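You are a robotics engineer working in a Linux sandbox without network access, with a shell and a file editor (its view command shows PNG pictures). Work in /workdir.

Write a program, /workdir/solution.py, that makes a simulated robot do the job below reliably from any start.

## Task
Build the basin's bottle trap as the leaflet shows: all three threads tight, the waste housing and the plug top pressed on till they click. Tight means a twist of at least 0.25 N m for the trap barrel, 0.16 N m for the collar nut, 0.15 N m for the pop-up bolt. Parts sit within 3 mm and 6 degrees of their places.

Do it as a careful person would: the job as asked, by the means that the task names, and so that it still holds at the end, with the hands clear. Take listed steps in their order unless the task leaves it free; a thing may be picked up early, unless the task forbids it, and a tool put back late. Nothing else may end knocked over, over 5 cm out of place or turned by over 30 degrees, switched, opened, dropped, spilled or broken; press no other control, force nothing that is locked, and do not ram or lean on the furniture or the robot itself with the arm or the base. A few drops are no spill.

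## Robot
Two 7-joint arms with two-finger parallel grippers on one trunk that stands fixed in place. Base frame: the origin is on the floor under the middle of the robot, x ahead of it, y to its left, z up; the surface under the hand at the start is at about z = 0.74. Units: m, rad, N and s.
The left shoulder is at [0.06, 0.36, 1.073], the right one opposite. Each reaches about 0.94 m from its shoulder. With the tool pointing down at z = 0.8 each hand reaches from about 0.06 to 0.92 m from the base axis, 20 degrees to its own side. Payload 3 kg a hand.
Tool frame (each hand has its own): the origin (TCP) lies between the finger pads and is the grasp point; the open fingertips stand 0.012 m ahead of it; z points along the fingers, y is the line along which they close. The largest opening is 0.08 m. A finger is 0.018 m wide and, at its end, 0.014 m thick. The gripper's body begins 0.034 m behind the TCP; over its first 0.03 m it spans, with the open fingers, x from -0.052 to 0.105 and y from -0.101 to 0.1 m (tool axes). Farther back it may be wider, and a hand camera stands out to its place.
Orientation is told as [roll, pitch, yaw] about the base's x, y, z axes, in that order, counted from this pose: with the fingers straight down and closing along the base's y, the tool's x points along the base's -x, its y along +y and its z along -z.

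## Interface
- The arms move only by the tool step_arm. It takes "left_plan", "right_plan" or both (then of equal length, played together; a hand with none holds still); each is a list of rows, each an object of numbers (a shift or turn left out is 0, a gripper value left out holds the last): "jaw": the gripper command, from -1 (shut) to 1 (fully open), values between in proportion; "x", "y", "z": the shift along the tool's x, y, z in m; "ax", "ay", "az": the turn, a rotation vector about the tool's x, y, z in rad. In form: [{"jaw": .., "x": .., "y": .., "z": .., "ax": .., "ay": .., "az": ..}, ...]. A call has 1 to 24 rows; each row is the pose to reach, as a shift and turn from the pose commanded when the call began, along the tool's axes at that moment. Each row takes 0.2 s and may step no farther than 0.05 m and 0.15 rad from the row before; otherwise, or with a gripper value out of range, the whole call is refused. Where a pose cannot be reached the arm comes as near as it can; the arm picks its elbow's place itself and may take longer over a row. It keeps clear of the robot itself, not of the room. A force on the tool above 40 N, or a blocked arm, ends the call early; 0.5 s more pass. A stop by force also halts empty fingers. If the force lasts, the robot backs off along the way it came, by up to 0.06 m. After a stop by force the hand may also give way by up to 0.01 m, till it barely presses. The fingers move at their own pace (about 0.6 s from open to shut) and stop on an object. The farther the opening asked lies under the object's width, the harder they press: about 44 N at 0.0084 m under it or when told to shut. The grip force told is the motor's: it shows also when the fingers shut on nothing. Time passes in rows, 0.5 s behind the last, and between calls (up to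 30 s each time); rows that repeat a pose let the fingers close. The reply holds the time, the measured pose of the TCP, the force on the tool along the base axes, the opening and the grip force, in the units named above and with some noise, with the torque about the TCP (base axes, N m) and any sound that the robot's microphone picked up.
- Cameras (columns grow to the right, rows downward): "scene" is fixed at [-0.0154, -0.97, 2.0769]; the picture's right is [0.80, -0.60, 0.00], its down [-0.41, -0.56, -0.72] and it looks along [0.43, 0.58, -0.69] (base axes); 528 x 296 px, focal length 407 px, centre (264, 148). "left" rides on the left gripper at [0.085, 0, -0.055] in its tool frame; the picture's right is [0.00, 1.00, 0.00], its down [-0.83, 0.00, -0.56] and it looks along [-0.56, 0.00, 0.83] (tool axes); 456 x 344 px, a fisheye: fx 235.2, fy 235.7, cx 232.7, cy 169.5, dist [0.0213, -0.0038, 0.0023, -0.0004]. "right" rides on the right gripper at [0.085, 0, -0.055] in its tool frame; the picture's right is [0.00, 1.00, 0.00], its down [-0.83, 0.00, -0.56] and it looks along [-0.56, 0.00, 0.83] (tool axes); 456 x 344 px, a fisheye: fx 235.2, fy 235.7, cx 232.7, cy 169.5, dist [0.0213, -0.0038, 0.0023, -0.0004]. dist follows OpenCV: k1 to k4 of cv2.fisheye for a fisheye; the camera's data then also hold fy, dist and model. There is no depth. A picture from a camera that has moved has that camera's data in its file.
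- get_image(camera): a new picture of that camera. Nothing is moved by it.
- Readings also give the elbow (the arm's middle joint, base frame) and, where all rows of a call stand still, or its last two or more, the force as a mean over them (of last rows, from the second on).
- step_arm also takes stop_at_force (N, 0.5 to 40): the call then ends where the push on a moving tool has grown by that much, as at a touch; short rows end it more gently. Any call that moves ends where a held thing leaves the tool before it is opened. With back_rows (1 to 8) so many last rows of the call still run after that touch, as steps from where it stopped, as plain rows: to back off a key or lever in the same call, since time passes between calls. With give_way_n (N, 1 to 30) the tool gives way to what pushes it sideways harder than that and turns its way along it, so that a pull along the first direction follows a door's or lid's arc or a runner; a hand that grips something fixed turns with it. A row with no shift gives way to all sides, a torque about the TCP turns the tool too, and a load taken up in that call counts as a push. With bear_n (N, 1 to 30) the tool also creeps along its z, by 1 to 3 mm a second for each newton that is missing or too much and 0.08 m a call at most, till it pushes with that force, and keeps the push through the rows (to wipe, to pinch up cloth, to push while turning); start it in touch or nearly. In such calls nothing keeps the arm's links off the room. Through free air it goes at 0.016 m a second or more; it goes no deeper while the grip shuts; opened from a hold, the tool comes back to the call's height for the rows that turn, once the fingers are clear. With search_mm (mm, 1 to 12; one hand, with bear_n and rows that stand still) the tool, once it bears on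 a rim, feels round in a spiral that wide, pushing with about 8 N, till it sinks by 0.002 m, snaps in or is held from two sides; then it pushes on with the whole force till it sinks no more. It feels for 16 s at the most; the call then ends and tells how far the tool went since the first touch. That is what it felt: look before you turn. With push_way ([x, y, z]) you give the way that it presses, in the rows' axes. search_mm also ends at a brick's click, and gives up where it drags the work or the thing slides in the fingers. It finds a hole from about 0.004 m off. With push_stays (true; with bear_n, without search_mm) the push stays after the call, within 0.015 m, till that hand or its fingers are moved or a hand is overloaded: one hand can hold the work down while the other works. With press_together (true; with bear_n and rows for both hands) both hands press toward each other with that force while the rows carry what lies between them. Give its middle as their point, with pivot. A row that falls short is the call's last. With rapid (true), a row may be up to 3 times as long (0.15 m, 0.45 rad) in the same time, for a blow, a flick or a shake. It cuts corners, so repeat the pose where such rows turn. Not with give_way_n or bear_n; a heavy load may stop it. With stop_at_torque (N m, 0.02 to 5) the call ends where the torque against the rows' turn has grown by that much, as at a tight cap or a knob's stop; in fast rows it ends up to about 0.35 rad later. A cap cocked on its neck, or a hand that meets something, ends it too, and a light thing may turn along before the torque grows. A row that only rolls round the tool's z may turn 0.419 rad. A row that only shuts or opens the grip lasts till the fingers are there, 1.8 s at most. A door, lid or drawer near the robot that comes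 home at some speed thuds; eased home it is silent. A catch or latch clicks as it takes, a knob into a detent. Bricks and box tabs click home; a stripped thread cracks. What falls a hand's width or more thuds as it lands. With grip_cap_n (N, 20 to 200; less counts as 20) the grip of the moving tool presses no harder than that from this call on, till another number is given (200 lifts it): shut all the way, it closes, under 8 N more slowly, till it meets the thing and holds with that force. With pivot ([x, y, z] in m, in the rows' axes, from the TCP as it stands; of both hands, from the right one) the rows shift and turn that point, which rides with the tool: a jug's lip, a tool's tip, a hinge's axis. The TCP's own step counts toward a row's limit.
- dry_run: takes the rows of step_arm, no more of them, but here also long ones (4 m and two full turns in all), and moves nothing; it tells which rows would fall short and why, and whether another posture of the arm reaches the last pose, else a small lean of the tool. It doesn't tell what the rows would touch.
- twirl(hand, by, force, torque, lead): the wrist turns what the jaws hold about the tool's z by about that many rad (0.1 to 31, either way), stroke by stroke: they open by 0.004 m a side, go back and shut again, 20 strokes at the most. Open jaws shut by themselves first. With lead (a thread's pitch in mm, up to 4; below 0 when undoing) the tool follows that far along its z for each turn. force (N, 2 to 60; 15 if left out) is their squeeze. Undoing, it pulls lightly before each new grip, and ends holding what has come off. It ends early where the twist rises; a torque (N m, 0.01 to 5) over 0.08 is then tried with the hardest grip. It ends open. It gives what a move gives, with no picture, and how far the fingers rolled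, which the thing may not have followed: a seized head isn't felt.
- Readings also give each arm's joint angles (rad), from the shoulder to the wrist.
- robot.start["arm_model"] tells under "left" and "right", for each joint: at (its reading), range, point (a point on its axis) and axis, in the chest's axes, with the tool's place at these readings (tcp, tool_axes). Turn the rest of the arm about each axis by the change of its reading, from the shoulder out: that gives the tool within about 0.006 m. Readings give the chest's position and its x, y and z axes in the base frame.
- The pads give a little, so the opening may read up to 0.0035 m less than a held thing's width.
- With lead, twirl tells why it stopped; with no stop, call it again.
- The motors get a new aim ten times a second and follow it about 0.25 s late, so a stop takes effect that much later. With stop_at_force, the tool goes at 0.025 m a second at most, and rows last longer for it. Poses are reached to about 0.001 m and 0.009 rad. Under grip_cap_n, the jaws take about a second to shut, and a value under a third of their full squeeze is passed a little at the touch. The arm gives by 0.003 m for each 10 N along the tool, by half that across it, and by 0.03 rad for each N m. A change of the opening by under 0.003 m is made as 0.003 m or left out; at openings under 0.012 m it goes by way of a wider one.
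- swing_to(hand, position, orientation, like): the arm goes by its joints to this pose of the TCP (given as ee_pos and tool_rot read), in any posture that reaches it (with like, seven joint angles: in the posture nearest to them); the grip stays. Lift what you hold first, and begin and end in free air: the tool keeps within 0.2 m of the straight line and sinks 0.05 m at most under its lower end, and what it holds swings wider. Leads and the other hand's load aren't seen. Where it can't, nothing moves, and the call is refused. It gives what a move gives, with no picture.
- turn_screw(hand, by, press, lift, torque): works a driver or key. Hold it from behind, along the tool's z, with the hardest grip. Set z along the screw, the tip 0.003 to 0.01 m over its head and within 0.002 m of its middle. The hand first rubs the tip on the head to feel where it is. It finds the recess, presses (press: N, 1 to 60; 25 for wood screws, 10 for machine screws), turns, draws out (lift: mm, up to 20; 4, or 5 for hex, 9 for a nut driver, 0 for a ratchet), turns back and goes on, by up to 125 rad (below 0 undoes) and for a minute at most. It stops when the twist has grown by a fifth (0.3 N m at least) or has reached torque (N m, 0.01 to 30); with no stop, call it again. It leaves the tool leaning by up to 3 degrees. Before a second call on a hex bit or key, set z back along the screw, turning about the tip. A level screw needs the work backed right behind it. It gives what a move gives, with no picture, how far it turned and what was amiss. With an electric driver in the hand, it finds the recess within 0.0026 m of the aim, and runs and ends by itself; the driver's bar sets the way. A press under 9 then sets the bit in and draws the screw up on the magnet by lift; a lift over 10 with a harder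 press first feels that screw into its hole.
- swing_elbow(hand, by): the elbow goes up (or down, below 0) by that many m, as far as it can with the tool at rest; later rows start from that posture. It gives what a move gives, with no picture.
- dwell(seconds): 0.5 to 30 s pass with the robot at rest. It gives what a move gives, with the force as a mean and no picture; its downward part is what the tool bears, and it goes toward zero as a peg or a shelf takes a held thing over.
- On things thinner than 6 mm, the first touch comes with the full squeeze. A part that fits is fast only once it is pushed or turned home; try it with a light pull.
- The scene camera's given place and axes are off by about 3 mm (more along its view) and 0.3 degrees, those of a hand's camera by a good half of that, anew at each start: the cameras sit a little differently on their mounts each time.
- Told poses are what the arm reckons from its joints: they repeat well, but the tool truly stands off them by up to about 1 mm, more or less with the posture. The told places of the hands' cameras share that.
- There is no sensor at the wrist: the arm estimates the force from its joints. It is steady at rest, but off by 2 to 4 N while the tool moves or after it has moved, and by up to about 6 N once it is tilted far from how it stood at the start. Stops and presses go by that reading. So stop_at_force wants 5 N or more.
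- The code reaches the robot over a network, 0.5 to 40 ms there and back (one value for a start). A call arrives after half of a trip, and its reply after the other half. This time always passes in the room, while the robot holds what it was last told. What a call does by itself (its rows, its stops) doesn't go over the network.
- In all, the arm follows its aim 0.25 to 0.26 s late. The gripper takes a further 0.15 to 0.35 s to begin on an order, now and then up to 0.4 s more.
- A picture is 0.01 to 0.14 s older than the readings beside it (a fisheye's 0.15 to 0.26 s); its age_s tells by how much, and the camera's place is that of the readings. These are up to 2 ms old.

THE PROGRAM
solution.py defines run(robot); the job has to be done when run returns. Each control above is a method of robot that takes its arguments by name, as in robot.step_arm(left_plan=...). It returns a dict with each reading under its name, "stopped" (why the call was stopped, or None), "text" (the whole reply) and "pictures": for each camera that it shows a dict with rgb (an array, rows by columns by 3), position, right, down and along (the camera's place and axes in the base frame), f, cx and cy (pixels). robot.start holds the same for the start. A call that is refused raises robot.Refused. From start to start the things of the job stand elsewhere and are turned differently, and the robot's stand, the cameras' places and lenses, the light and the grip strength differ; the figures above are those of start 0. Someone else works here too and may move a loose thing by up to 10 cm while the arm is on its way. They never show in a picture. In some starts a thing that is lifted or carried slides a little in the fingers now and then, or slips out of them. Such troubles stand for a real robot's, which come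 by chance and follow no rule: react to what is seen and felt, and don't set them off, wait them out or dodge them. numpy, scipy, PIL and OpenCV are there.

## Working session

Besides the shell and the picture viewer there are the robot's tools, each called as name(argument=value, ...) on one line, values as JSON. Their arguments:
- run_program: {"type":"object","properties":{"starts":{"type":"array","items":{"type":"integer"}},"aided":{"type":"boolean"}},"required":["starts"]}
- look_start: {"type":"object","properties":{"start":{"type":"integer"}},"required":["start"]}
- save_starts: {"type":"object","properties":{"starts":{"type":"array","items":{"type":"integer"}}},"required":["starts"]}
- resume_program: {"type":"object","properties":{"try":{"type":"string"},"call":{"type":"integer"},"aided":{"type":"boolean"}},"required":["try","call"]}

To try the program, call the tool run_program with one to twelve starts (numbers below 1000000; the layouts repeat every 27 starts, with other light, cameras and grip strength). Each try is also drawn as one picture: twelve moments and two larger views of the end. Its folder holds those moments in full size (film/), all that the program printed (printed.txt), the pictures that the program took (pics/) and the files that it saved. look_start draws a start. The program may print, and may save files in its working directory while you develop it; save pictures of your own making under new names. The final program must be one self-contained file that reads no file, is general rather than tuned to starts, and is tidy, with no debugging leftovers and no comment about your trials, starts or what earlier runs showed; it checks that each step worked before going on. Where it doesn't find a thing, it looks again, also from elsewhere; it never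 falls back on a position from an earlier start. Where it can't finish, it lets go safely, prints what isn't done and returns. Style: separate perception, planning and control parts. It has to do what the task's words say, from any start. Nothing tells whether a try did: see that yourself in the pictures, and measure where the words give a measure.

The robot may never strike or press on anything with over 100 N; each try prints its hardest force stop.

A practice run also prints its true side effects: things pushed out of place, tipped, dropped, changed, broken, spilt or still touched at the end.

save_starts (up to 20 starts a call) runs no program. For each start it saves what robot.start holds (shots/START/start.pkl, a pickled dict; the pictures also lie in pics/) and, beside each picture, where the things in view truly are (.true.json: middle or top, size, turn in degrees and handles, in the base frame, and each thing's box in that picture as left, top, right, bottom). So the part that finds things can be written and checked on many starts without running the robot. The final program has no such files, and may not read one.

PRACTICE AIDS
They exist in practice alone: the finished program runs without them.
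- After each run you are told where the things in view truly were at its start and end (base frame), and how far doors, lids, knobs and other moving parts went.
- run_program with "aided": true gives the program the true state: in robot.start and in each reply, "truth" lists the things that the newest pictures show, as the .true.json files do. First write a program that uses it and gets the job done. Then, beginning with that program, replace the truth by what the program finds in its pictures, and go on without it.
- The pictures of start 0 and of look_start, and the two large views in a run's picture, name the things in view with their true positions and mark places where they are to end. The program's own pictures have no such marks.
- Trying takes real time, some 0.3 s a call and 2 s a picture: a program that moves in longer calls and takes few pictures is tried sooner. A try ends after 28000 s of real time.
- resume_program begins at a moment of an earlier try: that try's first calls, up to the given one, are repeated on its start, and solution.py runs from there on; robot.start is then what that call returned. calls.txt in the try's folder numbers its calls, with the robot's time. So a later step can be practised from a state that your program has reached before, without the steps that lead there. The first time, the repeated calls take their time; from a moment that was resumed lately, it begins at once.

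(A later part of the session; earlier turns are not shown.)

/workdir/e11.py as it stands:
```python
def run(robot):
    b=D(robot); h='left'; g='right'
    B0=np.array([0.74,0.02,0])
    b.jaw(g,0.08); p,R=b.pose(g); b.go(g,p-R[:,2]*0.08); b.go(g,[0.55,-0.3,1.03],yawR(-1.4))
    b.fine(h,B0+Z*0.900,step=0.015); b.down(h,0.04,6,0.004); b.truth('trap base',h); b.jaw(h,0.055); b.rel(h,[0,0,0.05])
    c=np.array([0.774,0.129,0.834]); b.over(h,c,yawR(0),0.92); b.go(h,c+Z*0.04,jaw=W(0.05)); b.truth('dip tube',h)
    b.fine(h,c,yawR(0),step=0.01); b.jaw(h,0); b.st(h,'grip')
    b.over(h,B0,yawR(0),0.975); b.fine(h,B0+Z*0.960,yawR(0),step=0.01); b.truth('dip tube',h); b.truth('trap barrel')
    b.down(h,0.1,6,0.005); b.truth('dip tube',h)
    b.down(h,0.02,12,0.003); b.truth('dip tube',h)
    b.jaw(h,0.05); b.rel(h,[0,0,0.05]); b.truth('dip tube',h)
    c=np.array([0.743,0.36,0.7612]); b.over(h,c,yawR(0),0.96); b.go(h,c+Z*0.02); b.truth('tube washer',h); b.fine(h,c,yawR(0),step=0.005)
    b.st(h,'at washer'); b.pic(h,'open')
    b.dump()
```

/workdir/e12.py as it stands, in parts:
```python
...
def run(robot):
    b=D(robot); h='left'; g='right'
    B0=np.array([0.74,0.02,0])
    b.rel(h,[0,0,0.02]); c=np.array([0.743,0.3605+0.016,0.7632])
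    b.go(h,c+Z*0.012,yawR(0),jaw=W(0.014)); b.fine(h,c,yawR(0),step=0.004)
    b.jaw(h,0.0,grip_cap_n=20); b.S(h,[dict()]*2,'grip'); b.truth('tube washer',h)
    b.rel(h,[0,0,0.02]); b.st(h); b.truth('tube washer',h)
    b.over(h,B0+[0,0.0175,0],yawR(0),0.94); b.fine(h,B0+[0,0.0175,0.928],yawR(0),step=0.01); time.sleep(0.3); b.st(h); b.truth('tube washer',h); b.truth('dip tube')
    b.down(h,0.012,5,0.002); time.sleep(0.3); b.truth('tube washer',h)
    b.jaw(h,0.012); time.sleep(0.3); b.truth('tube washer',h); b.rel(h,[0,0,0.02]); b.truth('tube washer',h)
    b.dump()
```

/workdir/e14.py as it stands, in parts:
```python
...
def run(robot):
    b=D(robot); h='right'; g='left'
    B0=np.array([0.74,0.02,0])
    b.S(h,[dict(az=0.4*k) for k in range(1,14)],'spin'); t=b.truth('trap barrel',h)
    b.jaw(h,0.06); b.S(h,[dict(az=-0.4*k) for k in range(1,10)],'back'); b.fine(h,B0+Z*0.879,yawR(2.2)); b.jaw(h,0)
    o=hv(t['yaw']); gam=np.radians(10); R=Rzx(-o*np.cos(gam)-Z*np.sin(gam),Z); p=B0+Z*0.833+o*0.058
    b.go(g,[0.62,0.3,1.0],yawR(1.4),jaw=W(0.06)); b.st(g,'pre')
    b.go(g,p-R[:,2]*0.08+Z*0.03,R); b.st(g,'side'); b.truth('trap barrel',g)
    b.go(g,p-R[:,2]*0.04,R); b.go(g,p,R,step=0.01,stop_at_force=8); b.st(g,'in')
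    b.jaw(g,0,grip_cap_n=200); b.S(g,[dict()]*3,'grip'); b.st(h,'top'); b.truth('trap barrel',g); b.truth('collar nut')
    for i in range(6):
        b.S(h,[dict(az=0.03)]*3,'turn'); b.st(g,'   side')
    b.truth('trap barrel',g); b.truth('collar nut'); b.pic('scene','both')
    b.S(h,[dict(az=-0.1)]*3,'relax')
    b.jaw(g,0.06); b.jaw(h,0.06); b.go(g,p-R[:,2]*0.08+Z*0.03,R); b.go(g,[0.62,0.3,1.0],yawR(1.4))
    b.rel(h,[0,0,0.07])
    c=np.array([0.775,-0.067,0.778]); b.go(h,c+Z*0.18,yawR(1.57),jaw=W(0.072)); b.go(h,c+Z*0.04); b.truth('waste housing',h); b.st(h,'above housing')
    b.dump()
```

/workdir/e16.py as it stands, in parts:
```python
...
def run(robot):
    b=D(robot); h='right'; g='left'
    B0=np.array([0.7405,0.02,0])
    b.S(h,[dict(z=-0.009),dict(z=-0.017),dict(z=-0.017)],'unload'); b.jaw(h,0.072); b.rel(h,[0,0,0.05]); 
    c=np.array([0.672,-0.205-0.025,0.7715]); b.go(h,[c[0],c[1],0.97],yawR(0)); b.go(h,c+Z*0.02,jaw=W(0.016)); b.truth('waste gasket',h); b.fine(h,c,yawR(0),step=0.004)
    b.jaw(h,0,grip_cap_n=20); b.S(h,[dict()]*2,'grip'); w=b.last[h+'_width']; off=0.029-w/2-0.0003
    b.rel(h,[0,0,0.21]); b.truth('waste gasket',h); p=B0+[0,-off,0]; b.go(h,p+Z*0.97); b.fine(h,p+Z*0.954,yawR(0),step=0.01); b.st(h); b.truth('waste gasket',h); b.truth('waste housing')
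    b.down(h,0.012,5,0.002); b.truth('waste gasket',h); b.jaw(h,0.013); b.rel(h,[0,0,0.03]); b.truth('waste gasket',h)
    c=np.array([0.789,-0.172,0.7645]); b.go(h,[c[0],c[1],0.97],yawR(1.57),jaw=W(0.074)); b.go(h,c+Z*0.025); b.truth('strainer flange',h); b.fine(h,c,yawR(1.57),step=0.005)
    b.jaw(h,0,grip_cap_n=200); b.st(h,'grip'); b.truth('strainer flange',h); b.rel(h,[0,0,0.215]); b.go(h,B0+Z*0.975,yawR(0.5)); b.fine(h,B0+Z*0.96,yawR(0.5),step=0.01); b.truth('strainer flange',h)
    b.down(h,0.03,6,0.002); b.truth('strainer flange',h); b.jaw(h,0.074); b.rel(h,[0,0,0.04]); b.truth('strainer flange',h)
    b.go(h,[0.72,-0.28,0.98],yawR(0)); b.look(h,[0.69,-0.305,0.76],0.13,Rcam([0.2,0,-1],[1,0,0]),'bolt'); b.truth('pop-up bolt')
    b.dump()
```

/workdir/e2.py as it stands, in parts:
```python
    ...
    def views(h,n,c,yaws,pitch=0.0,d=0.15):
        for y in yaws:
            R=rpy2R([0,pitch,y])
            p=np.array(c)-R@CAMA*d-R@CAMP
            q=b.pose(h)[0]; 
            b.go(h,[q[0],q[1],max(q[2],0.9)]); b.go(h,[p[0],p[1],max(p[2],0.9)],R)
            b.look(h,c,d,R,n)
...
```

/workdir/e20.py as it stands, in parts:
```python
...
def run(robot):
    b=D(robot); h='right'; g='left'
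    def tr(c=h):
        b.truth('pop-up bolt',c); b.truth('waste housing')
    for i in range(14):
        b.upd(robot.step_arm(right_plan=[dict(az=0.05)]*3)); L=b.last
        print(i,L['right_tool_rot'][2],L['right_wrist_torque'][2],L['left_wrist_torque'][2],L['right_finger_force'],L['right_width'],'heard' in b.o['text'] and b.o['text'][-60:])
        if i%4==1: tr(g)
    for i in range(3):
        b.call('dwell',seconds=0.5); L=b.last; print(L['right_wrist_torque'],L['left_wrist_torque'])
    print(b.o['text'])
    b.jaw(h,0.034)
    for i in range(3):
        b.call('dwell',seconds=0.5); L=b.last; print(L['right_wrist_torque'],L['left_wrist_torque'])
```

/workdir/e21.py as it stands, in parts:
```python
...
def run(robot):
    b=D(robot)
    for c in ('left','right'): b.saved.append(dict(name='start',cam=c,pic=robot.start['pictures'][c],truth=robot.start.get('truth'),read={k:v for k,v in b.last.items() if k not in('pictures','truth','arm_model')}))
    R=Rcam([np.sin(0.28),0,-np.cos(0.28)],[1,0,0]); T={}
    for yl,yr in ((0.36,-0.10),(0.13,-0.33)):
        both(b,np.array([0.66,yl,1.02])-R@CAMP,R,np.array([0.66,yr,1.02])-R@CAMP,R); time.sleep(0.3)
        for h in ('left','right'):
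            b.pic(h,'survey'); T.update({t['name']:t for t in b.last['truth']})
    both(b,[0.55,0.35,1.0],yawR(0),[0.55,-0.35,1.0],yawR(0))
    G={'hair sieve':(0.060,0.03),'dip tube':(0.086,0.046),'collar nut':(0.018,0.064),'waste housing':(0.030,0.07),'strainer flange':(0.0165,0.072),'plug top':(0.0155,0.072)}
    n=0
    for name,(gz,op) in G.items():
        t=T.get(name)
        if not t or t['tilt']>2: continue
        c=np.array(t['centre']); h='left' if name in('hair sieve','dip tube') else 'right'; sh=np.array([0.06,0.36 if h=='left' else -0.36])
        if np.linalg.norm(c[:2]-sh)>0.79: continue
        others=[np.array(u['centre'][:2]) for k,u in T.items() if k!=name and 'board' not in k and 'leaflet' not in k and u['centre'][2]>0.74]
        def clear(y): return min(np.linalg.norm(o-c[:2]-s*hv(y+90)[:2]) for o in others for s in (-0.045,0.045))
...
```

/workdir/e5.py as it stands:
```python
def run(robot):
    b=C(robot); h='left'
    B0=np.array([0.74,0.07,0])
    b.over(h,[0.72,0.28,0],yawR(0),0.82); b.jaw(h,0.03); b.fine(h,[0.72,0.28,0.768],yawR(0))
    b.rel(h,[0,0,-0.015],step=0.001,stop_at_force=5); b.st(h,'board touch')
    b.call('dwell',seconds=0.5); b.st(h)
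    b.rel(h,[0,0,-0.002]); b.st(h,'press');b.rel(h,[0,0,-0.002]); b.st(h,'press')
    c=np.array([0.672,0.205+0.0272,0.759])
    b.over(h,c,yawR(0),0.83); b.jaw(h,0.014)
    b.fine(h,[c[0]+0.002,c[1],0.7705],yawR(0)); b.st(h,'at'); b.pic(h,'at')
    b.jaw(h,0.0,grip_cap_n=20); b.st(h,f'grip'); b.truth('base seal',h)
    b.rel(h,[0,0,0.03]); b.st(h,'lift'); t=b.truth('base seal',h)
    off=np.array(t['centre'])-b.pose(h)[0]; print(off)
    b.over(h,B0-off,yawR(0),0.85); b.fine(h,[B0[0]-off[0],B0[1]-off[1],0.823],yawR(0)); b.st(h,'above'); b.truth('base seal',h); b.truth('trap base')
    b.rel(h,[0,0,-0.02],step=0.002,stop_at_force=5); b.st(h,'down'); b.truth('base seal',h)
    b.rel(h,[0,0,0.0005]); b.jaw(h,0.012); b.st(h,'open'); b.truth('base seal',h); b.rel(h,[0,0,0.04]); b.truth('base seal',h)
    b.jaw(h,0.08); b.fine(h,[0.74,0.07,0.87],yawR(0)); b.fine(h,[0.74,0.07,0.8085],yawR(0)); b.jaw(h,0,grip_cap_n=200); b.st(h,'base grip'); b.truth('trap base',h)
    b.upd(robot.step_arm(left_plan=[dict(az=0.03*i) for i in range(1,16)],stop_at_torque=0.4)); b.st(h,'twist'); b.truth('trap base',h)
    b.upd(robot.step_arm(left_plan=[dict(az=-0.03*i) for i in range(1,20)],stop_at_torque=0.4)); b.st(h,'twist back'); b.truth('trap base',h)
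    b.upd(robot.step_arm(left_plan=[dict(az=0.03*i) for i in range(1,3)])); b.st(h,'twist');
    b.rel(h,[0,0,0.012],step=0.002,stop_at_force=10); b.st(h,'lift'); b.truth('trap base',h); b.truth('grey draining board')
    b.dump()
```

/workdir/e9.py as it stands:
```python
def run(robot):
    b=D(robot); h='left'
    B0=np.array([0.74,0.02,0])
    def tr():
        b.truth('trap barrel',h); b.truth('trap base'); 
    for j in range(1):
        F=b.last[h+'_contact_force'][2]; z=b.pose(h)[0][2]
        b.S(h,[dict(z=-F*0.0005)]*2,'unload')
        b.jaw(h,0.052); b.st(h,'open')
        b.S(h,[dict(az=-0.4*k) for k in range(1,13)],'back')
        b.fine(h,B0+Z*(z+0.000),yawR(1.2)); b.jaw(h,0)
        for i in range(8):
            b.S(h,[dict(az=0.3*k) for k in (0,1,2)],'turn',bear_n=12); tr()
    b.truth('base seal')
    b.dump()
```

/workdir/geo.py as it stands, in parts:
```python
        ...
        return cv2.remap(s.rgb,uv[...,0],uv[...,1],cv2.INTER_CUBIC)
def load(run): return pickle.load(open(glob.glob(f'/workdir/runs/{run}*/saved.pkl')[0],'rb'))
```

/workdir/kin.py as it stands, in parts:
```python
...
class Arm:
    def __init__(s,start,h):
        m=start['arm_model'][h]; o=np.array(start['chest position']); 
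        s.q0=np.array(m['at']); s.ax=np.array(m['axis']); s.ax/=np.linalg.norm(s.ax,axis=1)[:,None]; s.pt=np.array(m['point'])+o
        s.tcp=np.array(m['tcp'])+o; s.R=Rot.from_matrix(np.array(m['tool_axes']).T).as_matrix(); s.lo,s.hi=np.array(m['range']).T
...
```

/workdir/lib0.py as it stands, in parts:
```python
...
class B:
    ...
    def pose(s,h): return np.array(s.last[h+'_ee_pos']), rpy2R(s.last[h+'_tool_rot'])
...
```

View /workdir/tmp/a.png

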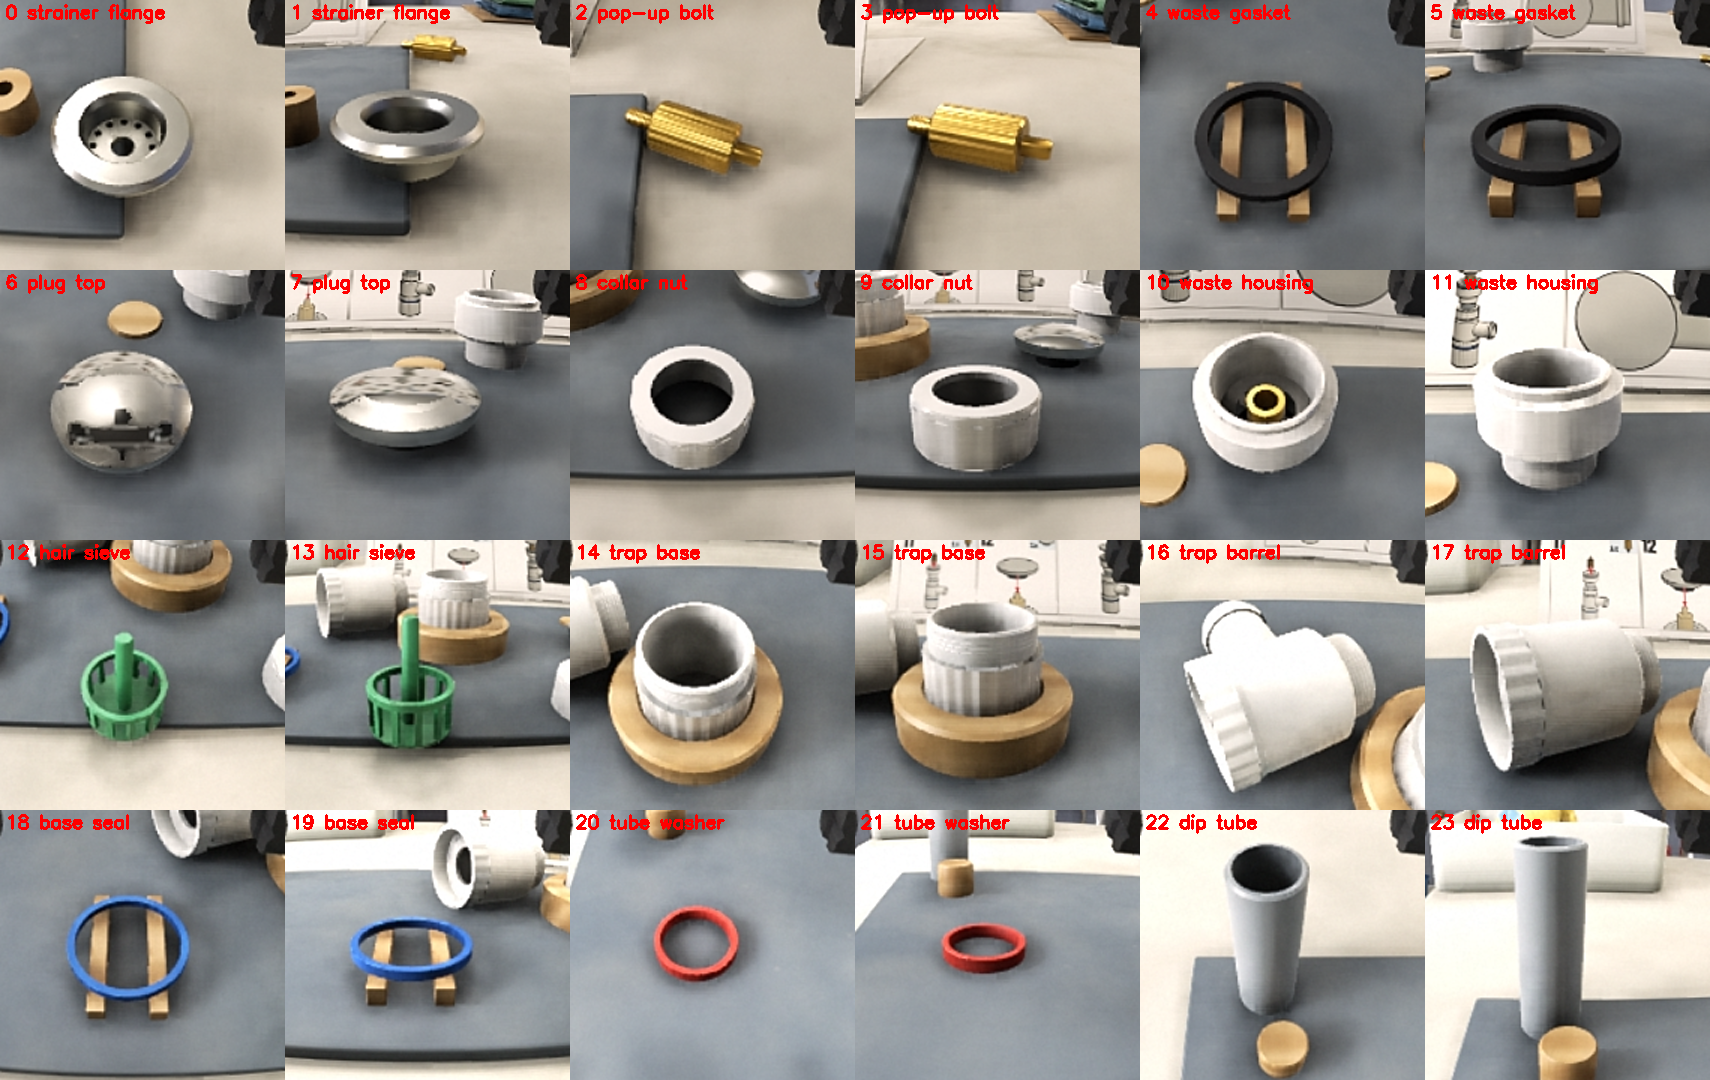

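```bash
mkdir -p /workdir/src; cd /workdir; cat > src/10_geometry.py <<'E'
"""Builds a basin's bottle trap from its loose parts with two arms.

Perception fits solids of revolution to the edges in the hand cameras' pictures.
Planning picks grasps and hand poses that the arms reach and that touch nothing.
Control moves the arms, guards every contact and works the threads.
The job goes through the leaflet's steps and checks each before the next.
"""
import time

import cv2
import numpy as np
from scipy.spatial.transform import Rotation

# ======================================================================
# Geometry
# ======================================================================

X, Y, Z = np.eye(3)
HANDS = ("left", "right")
TABLE_Z = 0.740
BOARD_Z = TABLE_Z + 0.008
BOARD_HALF = np.array([0.1275, 0.37])


def unit(v):
    return v / (np.linalg.norm(v, axis=-1, keepdims=True) + 1e-12)


def heading(angle):
    return np.array([np.cos(angle), np.sin(angle), 0.0])


def azimuth(v):
    return float(np.arctan2(v[1], v[0]))


def wrap(angle):
    return (angle + np.pi) % (2 * np.pi) - np.pi


def between(a, b):
    """The angle between two unit vectors."""
    return float(np.arccos(np.clip(a @ b, -1, 1)))


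def turn(vector):
    """The rotation matrix of a rotation vector."""
    return cv2.Rodrigues(np.asarray(vector, float))[0]


def turn_of(matrix):
    """The rotation vector of a rotation matrix."""
    return Rotation.from_matrix(matrix).as_rotvec()


def axes_from(z, x_hint):
    """Right-handed axes with the given z and with x as near as it can be to the hint."""
    z = unit(np.asarray(z, float))
    x = unit(x_hint - z * (z @ x_hint))
    return np.stack([x, np.cross(z, x), z], axis=1)


class Pose:
    """A rigid transform: the origin t and the axes R of one frame in another."""

    def __init__(self, t=(0, 0, 0), R=np.eye(3)):
        self.t, self.R = np.array(t, float), np.array(R, float)

    def __call__(self, points):
        return points @ self.R.T + self.t

    def __matmul__(self, other):
        return Pose(self(other.t), self.R @ other.R)

    def local(self, points):
        return (points - self.t) @ self.R

    def inverse(self):
        return Pose(-self.t @ self.R, self.R.T)

    def shifted(self, shift):
        return Pose(self.t + shift, self.R)

    def at_height(self, z):
        return self.shifted((z - self.t[2]) * Z)

    def turned(self, vector, about):
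        M = turn(vector)
        return Pose(about + M @ (self.t - about), M @ self.R)

    def gap(self, other):
        """Distance and angle to another pose."""
        return np.linalg.norm(other.t - self.t), np.linalg.norm(turn_of(self.R.T @ other.R))

    def toward(self, other, share):
        return Pose(self.t + share * (other.t - self.t), self.R @ turn(share * turn_of(self.R.T @ other.R)))

    @property
    def axis(self):
        return self.R[:, 2]

    @property
    def tilt(self):
        return between(self.axis, Z)


class Lathe:
    """A solid of revolution.

    Its outline runs counter-clockwise through (radius, height, weight) in mm; the weight says how
    much the rim at that corner counts as an edge in a picture.
    """

    CELL, BORDER, STEP = 0.0005, 0.02, 0.0015

    def __init__(self, outline, frame=Pose()):
        corners = np.array(outline, float)
        self.frame = frame
        self.r, self.z, self.weight = corners[:, 0] / 1000, corners[:, 1] / 1000, corners[:, 2]
        self.dr, self.dz = np.roll(self.r, -1) - self.r, np.roll(self.z, -1) - self.z
        length = np.hypot(self.dr, self.dz)
        self.nr, self.nz = self.dz / length, -self.dr / length
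        counts = (2 * np.pi * self.r / self.STEP).astype(int)
        self.rim = np.repeat(np.arange(len(counts)), counts)
        self.rim_angle = np.concatenate([np.linspace(0, 2 * np.pi, n, endpoint=False) for n in counts])
        counts = np.where(self.nr > 0.3, (length / self.STEP).astype(int), 0)
        self.wall = np.repeat(np.arange(len(counts)), counts)
        self.wall_share = np.concatenate([(np.arange(n) + 0.5) / max(n, 1) for n in counts])
        self.field = self._distance_field()

    def _distance_field(self):
        r, z = np.meshgrid(np.arange(0, self.r.max() + self.BORDER, self.CELL),
                           np.arange(self.z.min() - self.BORDER, self.z.max() + self.BORDER, self.CELL))
        nearest, inside = np.full(r.shape, np.inf), np.zeros(r.shape, bool)
        for r0, z0, dr, dz in zip(self.r, self.z, self.dr, self.dz):
            if r0 == 0 and dr == 0:
                continue
            share = np.clip(((r - r0) * dr + (z - z0) * dz) / (dr * dr + dz * dz), 0, 1)
            nearest = np.minimum(nearest, np.hypot(r - r0 - share * dr, z - z0 - share * dz))
            if dz:
                inside ^= ((z0 > z) != (z0 + dz > z)) & (r < r0 + (z - z0) * dr / dz)
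        return np.where(inside, -nearest, nearest).astype(np.float32)

    def distance(self, points):
        """Signed distance of points, given in the part's frame, from the surface."""
        p = self.frame.local(points)
        col = np.hypot(p[..., 0], p[..., 1]) / self.CELL
        row = (p[..., 2] - self.z.min() + self.BORDER) / self.CELL
        i = np.clip(np.rint(row), 0, self.field.shape[0] - 1).astype(int)
        j = np.minimum(np.rint(col), self.field.shape[1] - 1).astype(int)
        near = self.field[i, j]
        beyond = np.hypot(row - i, col - j)
        return near + np.where(beyond > 1, 0.8 * beyond * self.CELL, 0)

    def edges(self, eye, stride):
        """Rims and limbs as seen from the eye: points, tangents, weights and places on the outline."""
        e = self.frame.local(eye)
        reach, bearing = np.hypot(e[0], e[1]) + 1e-9, azimuth(e)
        i, a = self.rim[::stride], self.rim_angle[::stride]
        out, up = reach * np.cos(a - bearing) - self.r[i], e[2] - self.z[i]
        before, after = (self.nr[k] * out + self.nz[k] * up > 0 for k in (i - 1, i))
        weight = np.where(before != after, np.maximum(self.weight[i], 0.6), self.weight[i] * before)
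        j, share = self.wall[::stride], self.wall_share[::stride]
        cosine = (self.nr[j] * self.r[j] - self.nz[j] * (e[2] - self.z[j])) / (self.nr[j] * reach)
        spread = np.arccos(np.clip(cosine, -1, 1))
        b, j, share = np.r_[bearing + spread, bearing - spread], np.tile(j, 2), np.tile(share, 2)
        r, z = np.r_[self.r[i], self.r[j] + share * self.dr[j]], np.r_[self.z[i], self.z[j] + share * self.dz[j]]
        angle = np.r_[a, b]
        points = np.c_[r * np.cos(angle), r * np.sin(angle), z]
        tangents = np.r_[np.c_[-np.sin(a), np.cos(a), 0 * a],
                         np.c_[-self.nz[j] * np.cos(b), -self.nz[j] * np.sin(b), self.nr[j]]]
        weight = np.r_[weight, np.tile(0.7 * (np.abs(cosine) < 0.98), 2)]
        keep = weight > 0
        return self.frame(points[keep]), tangents[keep] @ self.frame.R.T, weight[keep], np.r_[i, j + share][keep]

    def skin(self, spacing):
        """Points all over the surface and their normals, in the part's frame."""
        points, normals = [], []
        for r0, z0, dr, dz, nr, nz in zip(self.r, self.z, self.dr, self.dz, self.nr, self.nz):
            n = int(np.hypot(dr, dz) / spacing) + 1
            for share in (np.arange(n) + 0.5) / n:
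                r = r0 + share * dr
                a = np.linspace(0, 2 * np.pi, int(2 * np.pi * r / spacing), endpoint=False)
                points.append(np.c_[r * np.cos(a), r * np.sin(a), z0 + share * dz + 0 * a])
                normals.append(np.c_[nr * np.cos(a), nr * np.sin(a), nz + 0 * a])
        return self.frame(np.concatenate(points)), np.concatenate(normals) @ self.frame.R.T


class Shape:
    """A thing's form and colour. Its frame has the origin at the foot and z along its axis."""

    def __init__(self, colour, *lathes):
        self.colour, self.lathes = colour, lathes
        self.height, self.radius = lathes[0].z.max(), lathes[0].r.max()
        self.middle = self.height / 2 * Z
        skins = [lathe.skin(0.005) for lathe in lathes]
        self.skin, self.normals = (np.concatenate(columns) for columns in zip(*skins))
        self.bound = np.linalg.norm(self.skin - self.middle, axis=1).max() + 0.003
        self.round = len(lathes) == 1

    def distance(self, points):
        return np.minimum.reduce([lathe.distance(points) for lathe in self.lathes])

    def hides(self, points, eye):
        """Whether the shape lies between each point and the eye, all given in its frame."""
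        ray = unit(eye - points)
        along = ((self.middle - points) * ray).sum(axis=1)
        aside = np.linalg.norm(points + along[:, None] * ray - self.middle, axis=1)
        near = np.flatnonzero((aside < self.bound) & (along > -self.bound))
        steps = np.maximum(along[near] - self.bound, 0.001)[:, None] + np.arange(0, 2 * self.bound, 0.002)
        hidden = np.zeros(len(points), bool)
        marched = points[near, None] + steps[..., None] * ray[near, None]
        hidden[near] = (self.distance(marched) < -0.0004).any(axis=1)
        return hidden

    def edges(self, eye, stride):
        found = [lathe.edges(eye, stride) for lathe in self.lathes]
        points, tangents, weights, places = (np.concatenate(columns) for columns in zip(*found))
        seen = ~self.hides(points, eye)
        return points[seen], tangents[seen], weights[seen], places[seen]
E
cat > src/20_shapes.py <<'E'


# ======================================================================
# The things of the job
# ======================================================================

OUTLET_HEIGHT = 0.037
SHAPES = {
    "holder": Shape("wood", Lathe([(29, 0, 0), (45, 0, .5), (45, 20, .3), (43, 22, .3), (29, 22, .5)])),
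    "base": Shape("white", Lathe([
        (0, 0, 0), (28, 0, 0), (28, 41, .2), (27, 42, 0), (25, 42, 0), (25, 55, 0), (24, 56, .5), (22, 56, 1),
        (22, 4, .3), (0, 4, 0)])),
    "sieve": Shape("green", Lathe([
        (0, 0, 0), (20, 0, 0), (20, 19, 0), (21, 19, 0), (21, 22, 1), (18, 22, 1), (18, 3, 0), (4, 3, 0),
        (4, 57, 0), (3, 58, .5), (0, 58, 0)])),
    "seal": Shape("blue", Lathe([(25.5, 0, 0), (29, 0, 0), (29, 5, .3), (25.5, 5, .3)])),
    "barrel": Shape("white", Lathe([
        (25.5, 0, 1), (28, 0, .5), (29, 1, 0), (29, 13, 0), (27.5, 14, .2), (27.5, 56, .2), (25.5, 58, .2),
        (20, 58, .3), (20, 71, 0), (19, 72, .5), (16.5, 72, 1), (16.5, 54, .5), (24, 54, 0), (24, 14, 0),
        (25.5, 14, 0)]), Lathe([
            (13, 23, 0), (16, 23, 0), (16, 54, .2), (17, 54, .2), (17, 63, 0), (16, 64, .5), (13, 64, 1)],
            Pose(OUTLET_HEIGHT * Z, axes_from(X, Y)))),
    "tube": Shape("grey", Lathe([(13, 0, 1), (15, 0, .3), (16, 1, 0), (16, 97, 0), (15, 98, .3), (13, 98, 1)])),
    "washer": Shape("red", Lathe([(16.5, 0, 0), (18, 0, 0), (19.5, 7, .3), (16.5, 7, .3)])),
    "nut": Shape("white", Lathe([
        (21, 0, 1), (25, 0, .5), (25, 19.5, 0), (23.5, 21, .5), (16.5, 21, 1), (16.5, 17, .3), (21, 17, 0)])),
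    "housing": Shape("white", Lathe([
        (16.5, 0, 1), (20, 0, .5), (20, 14, 0), (26, 14, 0), (28, 16, 0), (28, 36.5, .3), (26.5, 38, .3),
        (22.5, 38, .3), (22.5, 42, .5), (20, 42, 1), (20, 18, 0), (16.5, 18, 0)])),
    "gasket": Shape("black", Lathe([(23, 0, 0), (29, 0, 0), (29, 6, .2), (23, 6, .2)])),
    "flange": Shape("metal", Lathe([
        (4.5, 0, 0), (19, 0, .3), (19, 14, 0), (29.5, 14, 0), (29.5, 16.5, .3), (27, 19, .3), (19, 19, .3),
        (17, 17, 1), (17, 2, .2), (4.5, 2, 1)])),
    "bolt": Shape("brass", Lathe([
        (0, 0, 0), (2.5, 0, 0), (4, 2, 0), (4, 11, 0), (9, 11, 0), (11, 13, .3), (11, 47, .3), (10, 48, .3),
        (3.8, 48, 0), (3.8, 60, .3), (0, 60, 0)])),
    "plug": Shape("metal", Lathe([
        (0, 0, 0), (12, 0, 0), (12, 10, 0), (27, 10, 0), (29, 12, 0), (29, 14, .3), (25, 16.3, 0), (20, 18.2, 0),
        (14, 19.7, 0), (7, 20.7, 0), (0, 21, 0)])),
}
E
cat > src/30_perception.py <<'E'


# ======================================================================
# Perception
# ======================================================================

class View:
    """A hand camera's picture with the camera's model and the hand's pose."""

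    BINS = 12

    def __init__(self, picture, hand, tool, opening, mounts):
        self.hand, self.tool, self.opening, self.mounts = hand, tool, opening, mounts
        u, _, v = np.linalg.svd(np.array([picture["right"], picture["down"], picture["along"]], float).T)
        self.told = Pose(picture["position"], u @ v)
        self.focal = np.array([picture["f"], picture.get("fy", picture["f"])])
        self.centre = np.array([picture["cx"], picture["cy"]])
        self.distortion = np.r_[picture["dist"][::-1], 1.0]
        self.image = cv2.GaussianBlur(np.asarray(picture["rgb"], np.float32), (0, 0), 0.6)
        self.open_to = self._sight_range()
        self._edge_maps, self._colours = None, {}

    @property
    def camera(self):
        return self.told @ self.mounts[self.hand]

    def project(self, points):
        p = self.camera.local(points)
        aside = np.hypot(p[..., 0], p[..., 1]) + 1e-12
        angle = np.minimum(np.arctan2(aside, p[..., 2]), 1.6)
        scale = angle * np.polyval(self.distortion, angle * angle) / aside
        return p[..., :2] * scale[..., None] * self.focal + self.centre

    def slopes(self, points):
        """How the pixels move with the points: one 3 by 2 matrix a point."""
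        return (self.project(points[:, None] + 1e-5 * np.eye(3)) - self.project(points)[:, None]) / 1e-5

    def _sight_range(self):
        """For each pixel, how far the view is free of the hand itself."""
        rows, cols = self.image.shape[:2]
        free = np.full((rows, cols), 9.0, np.float32)
        half = self.opening / 2
        blocks = [[(-0.01, 0.021, y, y + 0.021, -0.06, -0.033)] for y in np.arange(-0.105, 0.1, 0.021)]
        for side in (-1, 1):
            pad = (-0.009, 0.009, side * half, side * (half + 0.014), -0.007, 0.012)
            root = (-0.009, 0.009, side * (half + 0.016), side * (half + 0.034), -0.04, -0.026)
            knuckle = (-0.009, 0.009, side * (half + 0.004), side * (half + 0.021), -0.012, -0.004)
            blocks += [[pad], [knuckle, root]]
        for boxes in blocks:
            corners = np.array([(x, y, z) for box in boxes for x in box[:2] for y in box[2:4] for z in box[4:]])
            hull = cv2.convexHull(np.rint(self.project(self.tool(corners))).astype(np.int32))
            cv2.fillConvexPoly(free, hull, float(np.linalg.norm(self.camera.t - self.tool(corners), axis=1).min()))
        v, u = np.mgrid[:rows, :cols]
        free[np.hypot((u - self.centre[0]) / self.focal[0], (v - self.centre[1]) / self.focal[1]) > 1.1] = 0
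        free[[0, -1]], free[:, [0, -1]] = 0, 0
        return cv2.erode(free, np.ones((5, 5), np.uint8))

    def lookup(self, picture, pixels, *layer):
        u = np.clip(np.rint(pixels[..., 0]), 0, self.image.shape[1] - 1).astype(int)
        v = np.clip(np.rint(pixels[..., 1]), 0, self.image.shape[0] - 1).astype(int)
        return picture[(*layer, v, u)]

    def shows(self, points, pixels=None):
        pixels = self.project(points) if pixels is None else pixels
        return self.lookup(self.open_to, pixels) > np.linalg.norm(points - self.camera.t, axis=-1)

    def edge_maps(self):
        """How much each pixel's neighbourhood looks like an edge, for each direction of the edge's normal."""
        if self._edge_maps is None:
            gx, gy = (cv2.Sobel(self.image, cv2.CV_32F, *order) / 8 for order in ((1, 0), (0, 1)))
            xx, xy, yy = (gx * gx).mean(axis=2), (gx * gy).mean(axis=2), (gy * gy).mean(axis=2)
            strength, angle = np.sqrt(xx + yy), 0.5 * np.arctan2(2 * xy, xx - yy)
            v, u = np.mgrid[:xx.shape[0], :xx.shape[1]].astype(np.float32)
            crest = np.ones(xx.shape, bool)
            for side in (-1, 1):
                crest &= strength >= cv2.remap(strength, u + side * np.cos(angle), v + side * np.sin(angle),
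                                               cv2.INTER_LINEAR)
            sure = crest * np.clip((strength - 1.5) / 5, 0, 1)
            maps = []
            for k in range(self.BINS):
                layer = sure * np.maximum(np.cos(2 * (angle - k * np.pi / self.BINS)), 0) ** 3
                maps.append(cv2.GaussianBlur(cv2.dilate(layer.astype(np.float32), np.ones((3, 3))), (0, 0), 0.7))
            maps = np.array(maps)
            self._edge_maps = maps - 0.7 * (np.roll(maps, self.BINS // 2, axis=0))
        return self._edge_maps

    def find_edges(self, pixels, normals, reach):
        """The offset of the likeliest edge along each normal and how clear it is."""
        offsets = np.arange(-reach - 1, reach + 1.01, 0.5)
        along = normals[:, ::-1] * (1, -1)
        profile = 0
        for aside in (-1, 0, 1):
            at = (pixels + aside * along)[:, None] + offsets[:, None] * normals[:, None]
            profile += cv2.remap(self.image, at.astype(np.float32), None, cv2.INTER_CUBIC) / 3
        slope = np.sqrt(((profile[:, 2:] - profile[:, :-2]) ** 2).mean(axis=2))
        low, mid, high = slope[:, :-2], slope[:, 1:-1], slope[:, 2:]
        offsets = offsets[2:-2]
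        merit = ((mid >= low) & (mid > high)) * np.sqrt(mid) * np.exp(-0.7 * (offsets / reach) ** 2)
        n, best = np.arange(len(pixels)), merit.argmax(axis=1)
        low, mid, high = low[n, best], mid[n, best], high[n, best]
        fine = 0.25 * (high - low) / np.maximum(2 * mid - low - high, 1e-3)
        return offsets[best] + np.clip(fine, -0.5, 0.5), (merit[n, best] > 0) * np.clip((mid - 1.5) / 8, 0, 1)


class Contour:
    """The edges of a thing that a view should show."""

    def __init__(self, view, name, pose, others=(), spacing=3.0):
        shape, eye = SHAPES[name], view.camera.t
        distance = np.linalg.norm(pose(shape.middle) - eye)
        stride = max(1, int(round(spacing * distance / view.focal[0] / Lathe.STEP)))
        points, tangents, weights, places = shape.edges(pose.local(eye), stride)
        points, tangents = pose(points), tangents @ pose.R.T
        self.full_weight = weights.sum() + 1e-9
        seen = view.shows(points)
        for other, place in others:
            if other != name:
                seen &= ~SHAPES[other].hides(place.local(points), place.local(eye))
        self.points, self.places = points[seen], places[seen]
        self.pixels, self.slopes = view.project(self.points), view.slopes(self.points)
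        along = np.einsum("ni,nij->nj", tangents[seen], self.slopes)
        stretch = np.linalg.norm(along, axis=1) * distance / view.focal[0]
        self.weights = weights[seen] * np.minimum(stretch, 1)
        self.normals = unit(along[:, ::-1] * (1, -1))
        self.bins = np.rint(np.arctan2(self.normals[:, 1], self.normals[:, 0]) / np.pi * View.BINS).astype(int) % View.BINS


def fit(things, views, spreads, others=(), reaches=(4, 3, 2, 1.5, 1.5), calibrate=False):
    """Moves the things' poses, and with calibrate the cameras' mounts, till their edges meet the pictures'.

    spreads holds, for each thing, how far its shift and turn may lie off the first guess, by base axes.
    Returns the new poses and, for each thing, the share of its edges that were found.
    """
    names, poses = list(things), dict(things)
    size = 6 * (len(names) + len(HANDS))
    stiffness = np.r_[np.concatenate([spreads[n] for n in names]),
                      np.tile([0.002] * 3 + [0.003] * 3 if calibrate else [1e-9] * 6, len(HANDS))] ** -2.0
    drift, mounts = np.zeros(size), views[0].mounts
    if calibrate:
        drift[6 * len(names):] = np.concatenate([np.r_[mounts[h].t, turn_of(mounts[h].R)] for h in HANDS])
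    for reach in reaches:
        rows, offsets, weights, wanted, owners = [], [], [], [], []
        for k, name in enumerate(names):
            middle = poses[name](SHAPES[name].middle)
            for view in views:
                contour = Contour(view, name, poses[name], [*poses.items(), *others])
                if len(contour.points) < 6:
                    continue
                offset, clear = view.find_edges(contour.pixels, contour.normals, reach)
                push = np.einsum("nij,nj->ni", contour.slopes, contour.normals)
                row, camera, m = np.zeros((len(push), size)), view.camera, 6 * (len(names) + HANDS.index(view.hand))
                row[:, 6 * k:6 * k + 6] = np.c_[push, np.cross(contour.points - middle, push)]
                row[:, m:m + 6] = -np.c_[push @ camera.R, np.cross(contour.points - camera.t, push) @ camera.R]
                rows.append(row), offsets.append(offset), weights.append(contour.weights * clear)
                wanted.append(contour.weights), owners.append(np.full(len(push), k))
        if not rows:
            return poses, dict.fromkeys(names, 0.0)
        rows, offsets, weights, wanted, owners = map(np.concatenate, (rows, offsets, weights, wanted, owners))
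        step = np.zeros(size)
        for width in (reach, reach / 2, reach / 3, reach / 3):
            trust = weights / (1 + ((offsets - rows @ step) / width) ** 2) ** 2
            step = np.linalg.solve((rows.T * trust) @ rows + np.diag(stiffness),
                                   rows.T @ (trust * offsets) - stiffness * drift)
        drift += step
        for k, name in enumerate(names):
            shift, twist = step[6 * k:6 * k + 3], step[6 * k + 3:6 * k + 6]
            poses[name] = poses[name].turned(twist, poses[name](SHAPES[name].middle)).shifted(shift)
        if calibrate:
            for hand, change in zip(HANDS, step[6 * len(names):].reshape(-1, 6)):
                mounts[hand] = mounts[hand] @ Pose(change[:3], turn(change[3:]))
    met = np.minimum(2 * weights, wanted) * np.exp(-0.5 * ((offsets - rows @ step) / 0.7) ** 2)
    return poses, {n: met[owners == k].sum() / (wanted[owners == k].sum() + 3) for k, n in enumerate(names)}
E
cat > dv.py <<'E'
import glob,pickle,numpy as np,cv2
def build(upto='99'):
    return ''.join(open(f).read() for f in sorted(glob.glob('/workdir/src/*.py')) if f.split('/')[-1][:2]<=upto)
exec(compile(build(),'built','exec'))
TN={'hair sieve':'sieve','base seal':'seal','dip tube':'tube','tube washer':'washer','waste gasket':'gasket','strainer flange':'flange','trap barrel':'barrel','collar nut':'nut','waste housing':'housing','pop-up bolt':'bolt','plug top':'plug','trap base':'base','grey draining board':'holder'}
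def rpy2R(r): return Rotation.from_euler('xyz',r).as_matrix()@np.diag([-1.,1,-1])
def tpose(t):
    n=TN[t['name']]; s=SHAPES[n]; c=np.array(t['centre']); y=np.radians(t['yaw'])
    if n=='holder': return Pose([c[0],c[1],BOARD_Z])
    if t['tilt']>60:
        a=heading(y-np.pi/2); ti=np.radians(t['tilt']); a=a*np.sin(ti)+Z*np.cos(ti); R=axes_from(a,heading(y))
    else: R=axes_from(Z,heading(y))
    off=s.middle+(0.0175*X if n=='barrel' else 0)
    P=Pose(c-R@off,R)
    if t['tilt']==0 and abs(P.t[2]-BOARD_Z)<0.0012: P.t[2]=BOARD_Z
    return P
def loadrun(run):
    S=pickle.load(open(glob.glob(f'/workdir/runs/{run}*/saved.pkl')[0],'rb')); mounts={h:Pose() for h in HANDS}; out=[]
    for s in S:
        h=s['cam']
        if h=='scene': continue
        r=s['read']; v=View(s['pic'],h,Pose(r[h+'_ee_pos'],rpy2R(r[h+'_tool_rot'])),r[h+'_width'],mounts)
        v.name=s['name']; v.rgb=s['pic']['rgb']; v.raw={TN[t['name']]:t for t in (s['truth'] or []) if t['name'] in TN}; v.truth={k:tpose(t) for k,t in v.raw.items()}; out.append(v)
    return out
def draw(v,things,sc=3,crop=None,mask=False,label=''):
    im=np.ascontiguousarray(v.rgb).copy()
    if mask: im[v.open_to<1]=(im[v.open_to<1]*0.7+np.array([60,0,60])).astype(np.uint8)
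    im=cv2.resize(im,None,fx=sc,fy=sc,interpolation=cv2.INTER_CUBIC)
    for n,p in things.items():
        c=Contour(v,n,p,things.items())
        for q,w in zip(c.pixels,c.weights):
            cv2.circle(im,tuple(np.rint(((q+0.5)*sc-0.5)*16).astype(int)),16,(255,0,0) if w>0.4 else (255,0,255),-1,cv2.LINE_AA,4)
    if crop is not None:
        c,r=crop; u=((v.project(c)+0.5)*sc).astype(int); r=int(r*sc); im=np.pad(im,((r,r),(r,r),(0,0)))
        u=np.clip(u,0,np.array(im.shape[1::-1])-2*r); im=im[u[1]:u[1]+2*r,u[0]:u[0]+2*r]
    im=np.ascontiguousarray(im[::-1,::-1]); cv2.putText(im,label,(4,16),0,0.55,(255,255,0),2); return im
def sheet(ims,cols,out='/workdir/tmp/a.png'):
    H=max(i.shape[0] for i in ims);W=max(i.shape[1] for i in ims)
    ims=[np.pad(i,((0,H-i.shape[0]),(0,W-i.shape[1]),(0,0))) for i in ims]
    while len(ims)%cols: ims.append(np.zeros_like(ims[0]))
    cv2.imwrite(out,np.vstack([np.hstack(ims[i:i+cols]) for i in range(0,len(ims),cols)])[:,:,::-1])
E
cat > tmp/t1.py <<'E'
import sys; sys.path.insert(0,'/workdir')
from dv import *
np.set_printoptions(precision=2,suppress=True,linewidth=160)
import time
for st in range(100,104):
    V=loadrun(f'030_start{st}'); sv=[v for v in V if v.name=='survey']
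    T={}; raw={}
    for v in sv: T.update(v.truth); raw.update(v.raw)
    T={k:p for k,p in T.items() if raw[k]['tilt']==0}
    t0=time.time()
    P,q=fit(T,sv,{n:[0.0004]*3+[0.003]*3 for n in T},calibrate=True,reaches=(4,3,2,2,1.5,1.5))
    print(st,time.time()-t0,{h:(m.t*1000,turn_of(m.R)*1000) for h,m in sv[0].mounts.items()})
    print({k:(round(float(q[k]),2),np.round((P[k].t-T[k].t)*1000,1).tolist()) for k in T})
    if st==103: sheet([draw(v,P,2,mask=True) for v in [sv[1],sv[2],V[8],V[14]]],2)
E
python tmp/t1.py
```

```text
100 0.4603595733642578 {'left': (array([2.38, 0.09, 1.3 ]), array([-0.75,  0.75,  0.78])), 'right': (array([-1.08, -0.38, -1.69]), array([-0.8 ,  0.62, -2.33]))}
{'sieve': (0.72, [-0.0, -0.0, 0.5]), 'seal': (0.72, [0.2, -0.0, 0.1]), 'tube': (0.76, [-0.0, -0.1, -0.0]), 'washer': (0.58, [0.1, 0.0, 0.0]), 'gasket': (0.72, [-0.2, 0.2, -0.3]), 'flange': (0.61, [-0.1, -0.0, 0.0]), 'nut': (0.71, [-0.2, 0.0, -0.2]), 'housing': (0.67, [0.0, 0.1, 0.1]), 'plug': (0.67, [0.1, -0.0, 0.0]), 'base': (0.76, [-0.1, -0.1, -0.1]), 'holder': (0.56, [0.3, -0.2, 0.0])}
101 0.41940879821777344 {'left': (array([ 2.12, -1.03,  1.21]), array([ 1.77,  0.59, -4.75])), 'right': (array([ 4.05, -0.87,  1.11]), array([ 1.31, -0.19,  2.23]))}
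{'sieve': (0.67, [0.3, 0.1, 0.1]), 'seal': (0.77, [-0.0, -0.1, -0.0]), 'tube': (0.69, [-0.1, 0.1, -0.1]), 'washer': (0.67, [0.2, 0.0, -0.2]), 'gasket': (0.74, [-0.2, -0.2, -0.1]), 'flange': (0.56, [0.0, -0.1, 0.0]), 'nut': (0.71, [-0.0, -0.1, -0.0]), 'housing': (0.65, [-0.3, -0.1, 0.3]), 'base': (0.73, [-0.0, -0.1, -0.1]), 'holder': (0.56, [0.3, 0.2, 0.1])}
102 0.47820329666137695 {'left': (array([2.21, 0.08, 1.65]), array([-1.43,  2.11,  0.42])), 'right': (array([ 0.5 , -1.91,  2.01]), array([ 2.96, -0.76,  3.21]))}
{'sieve': (0.74, [0.1, -0.1, 0.3]), 'seal': (0.79, [-0.0, 0.0, -0.1]), 'tube': (0.59, [0.1, -0.1, -0.1]), 'washer': (0.79, [-0.1, -0.1, -0.0]), 'gasket': (0.69, [-0.1, 0.1, -0.2]), 'flange': (0.62, [-0.0, -0.1, 0.0]), 'nut': (0.7, [-0.1, -0.0, 0.1]), 'housing': (0.6, [-0.1, -0.1, 0.2]), 'plug': (0.66, [0.1, -0.0, 0.2]), 'base': (0.73, [-0.1, -0.1, -0.2]), 'holder': (0.56, [0.3, 0.2, -0.0])}
103 0.42194604873657227 {'left': (array([-0.47, -0.07, -1.94]), array([ 0.21, -2.33,  1.73])), 'right': (array([-0.69,  0.65, -2.09]), array([-0.23,  1.17,  2.36]))}
{'sieve': (0.58, [0.0, 0.0, -0.0]), 'seal': (0.69, [0.0, -0.1, 0.1]), 'tube': (0.51, [-0.1, 0.2, 0.1]), 'washer': (0.58, [-0.0, 0.0, -0.1]), 'gasket': (0.62, [-0.0, -0.1, -0.2]), 'flange': (0.61, [0.1, 0.0, -0.0]), 'nut': (0.66, [0.0, 0.1, 0.1]), 'housing': (0.63, [0.0, 0.1, 0.0]), 'base': (0.62, [0.0, -0.0, 0.0]), 'holder': (0.55, [-0.1, -0.1, -0.1])}
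```

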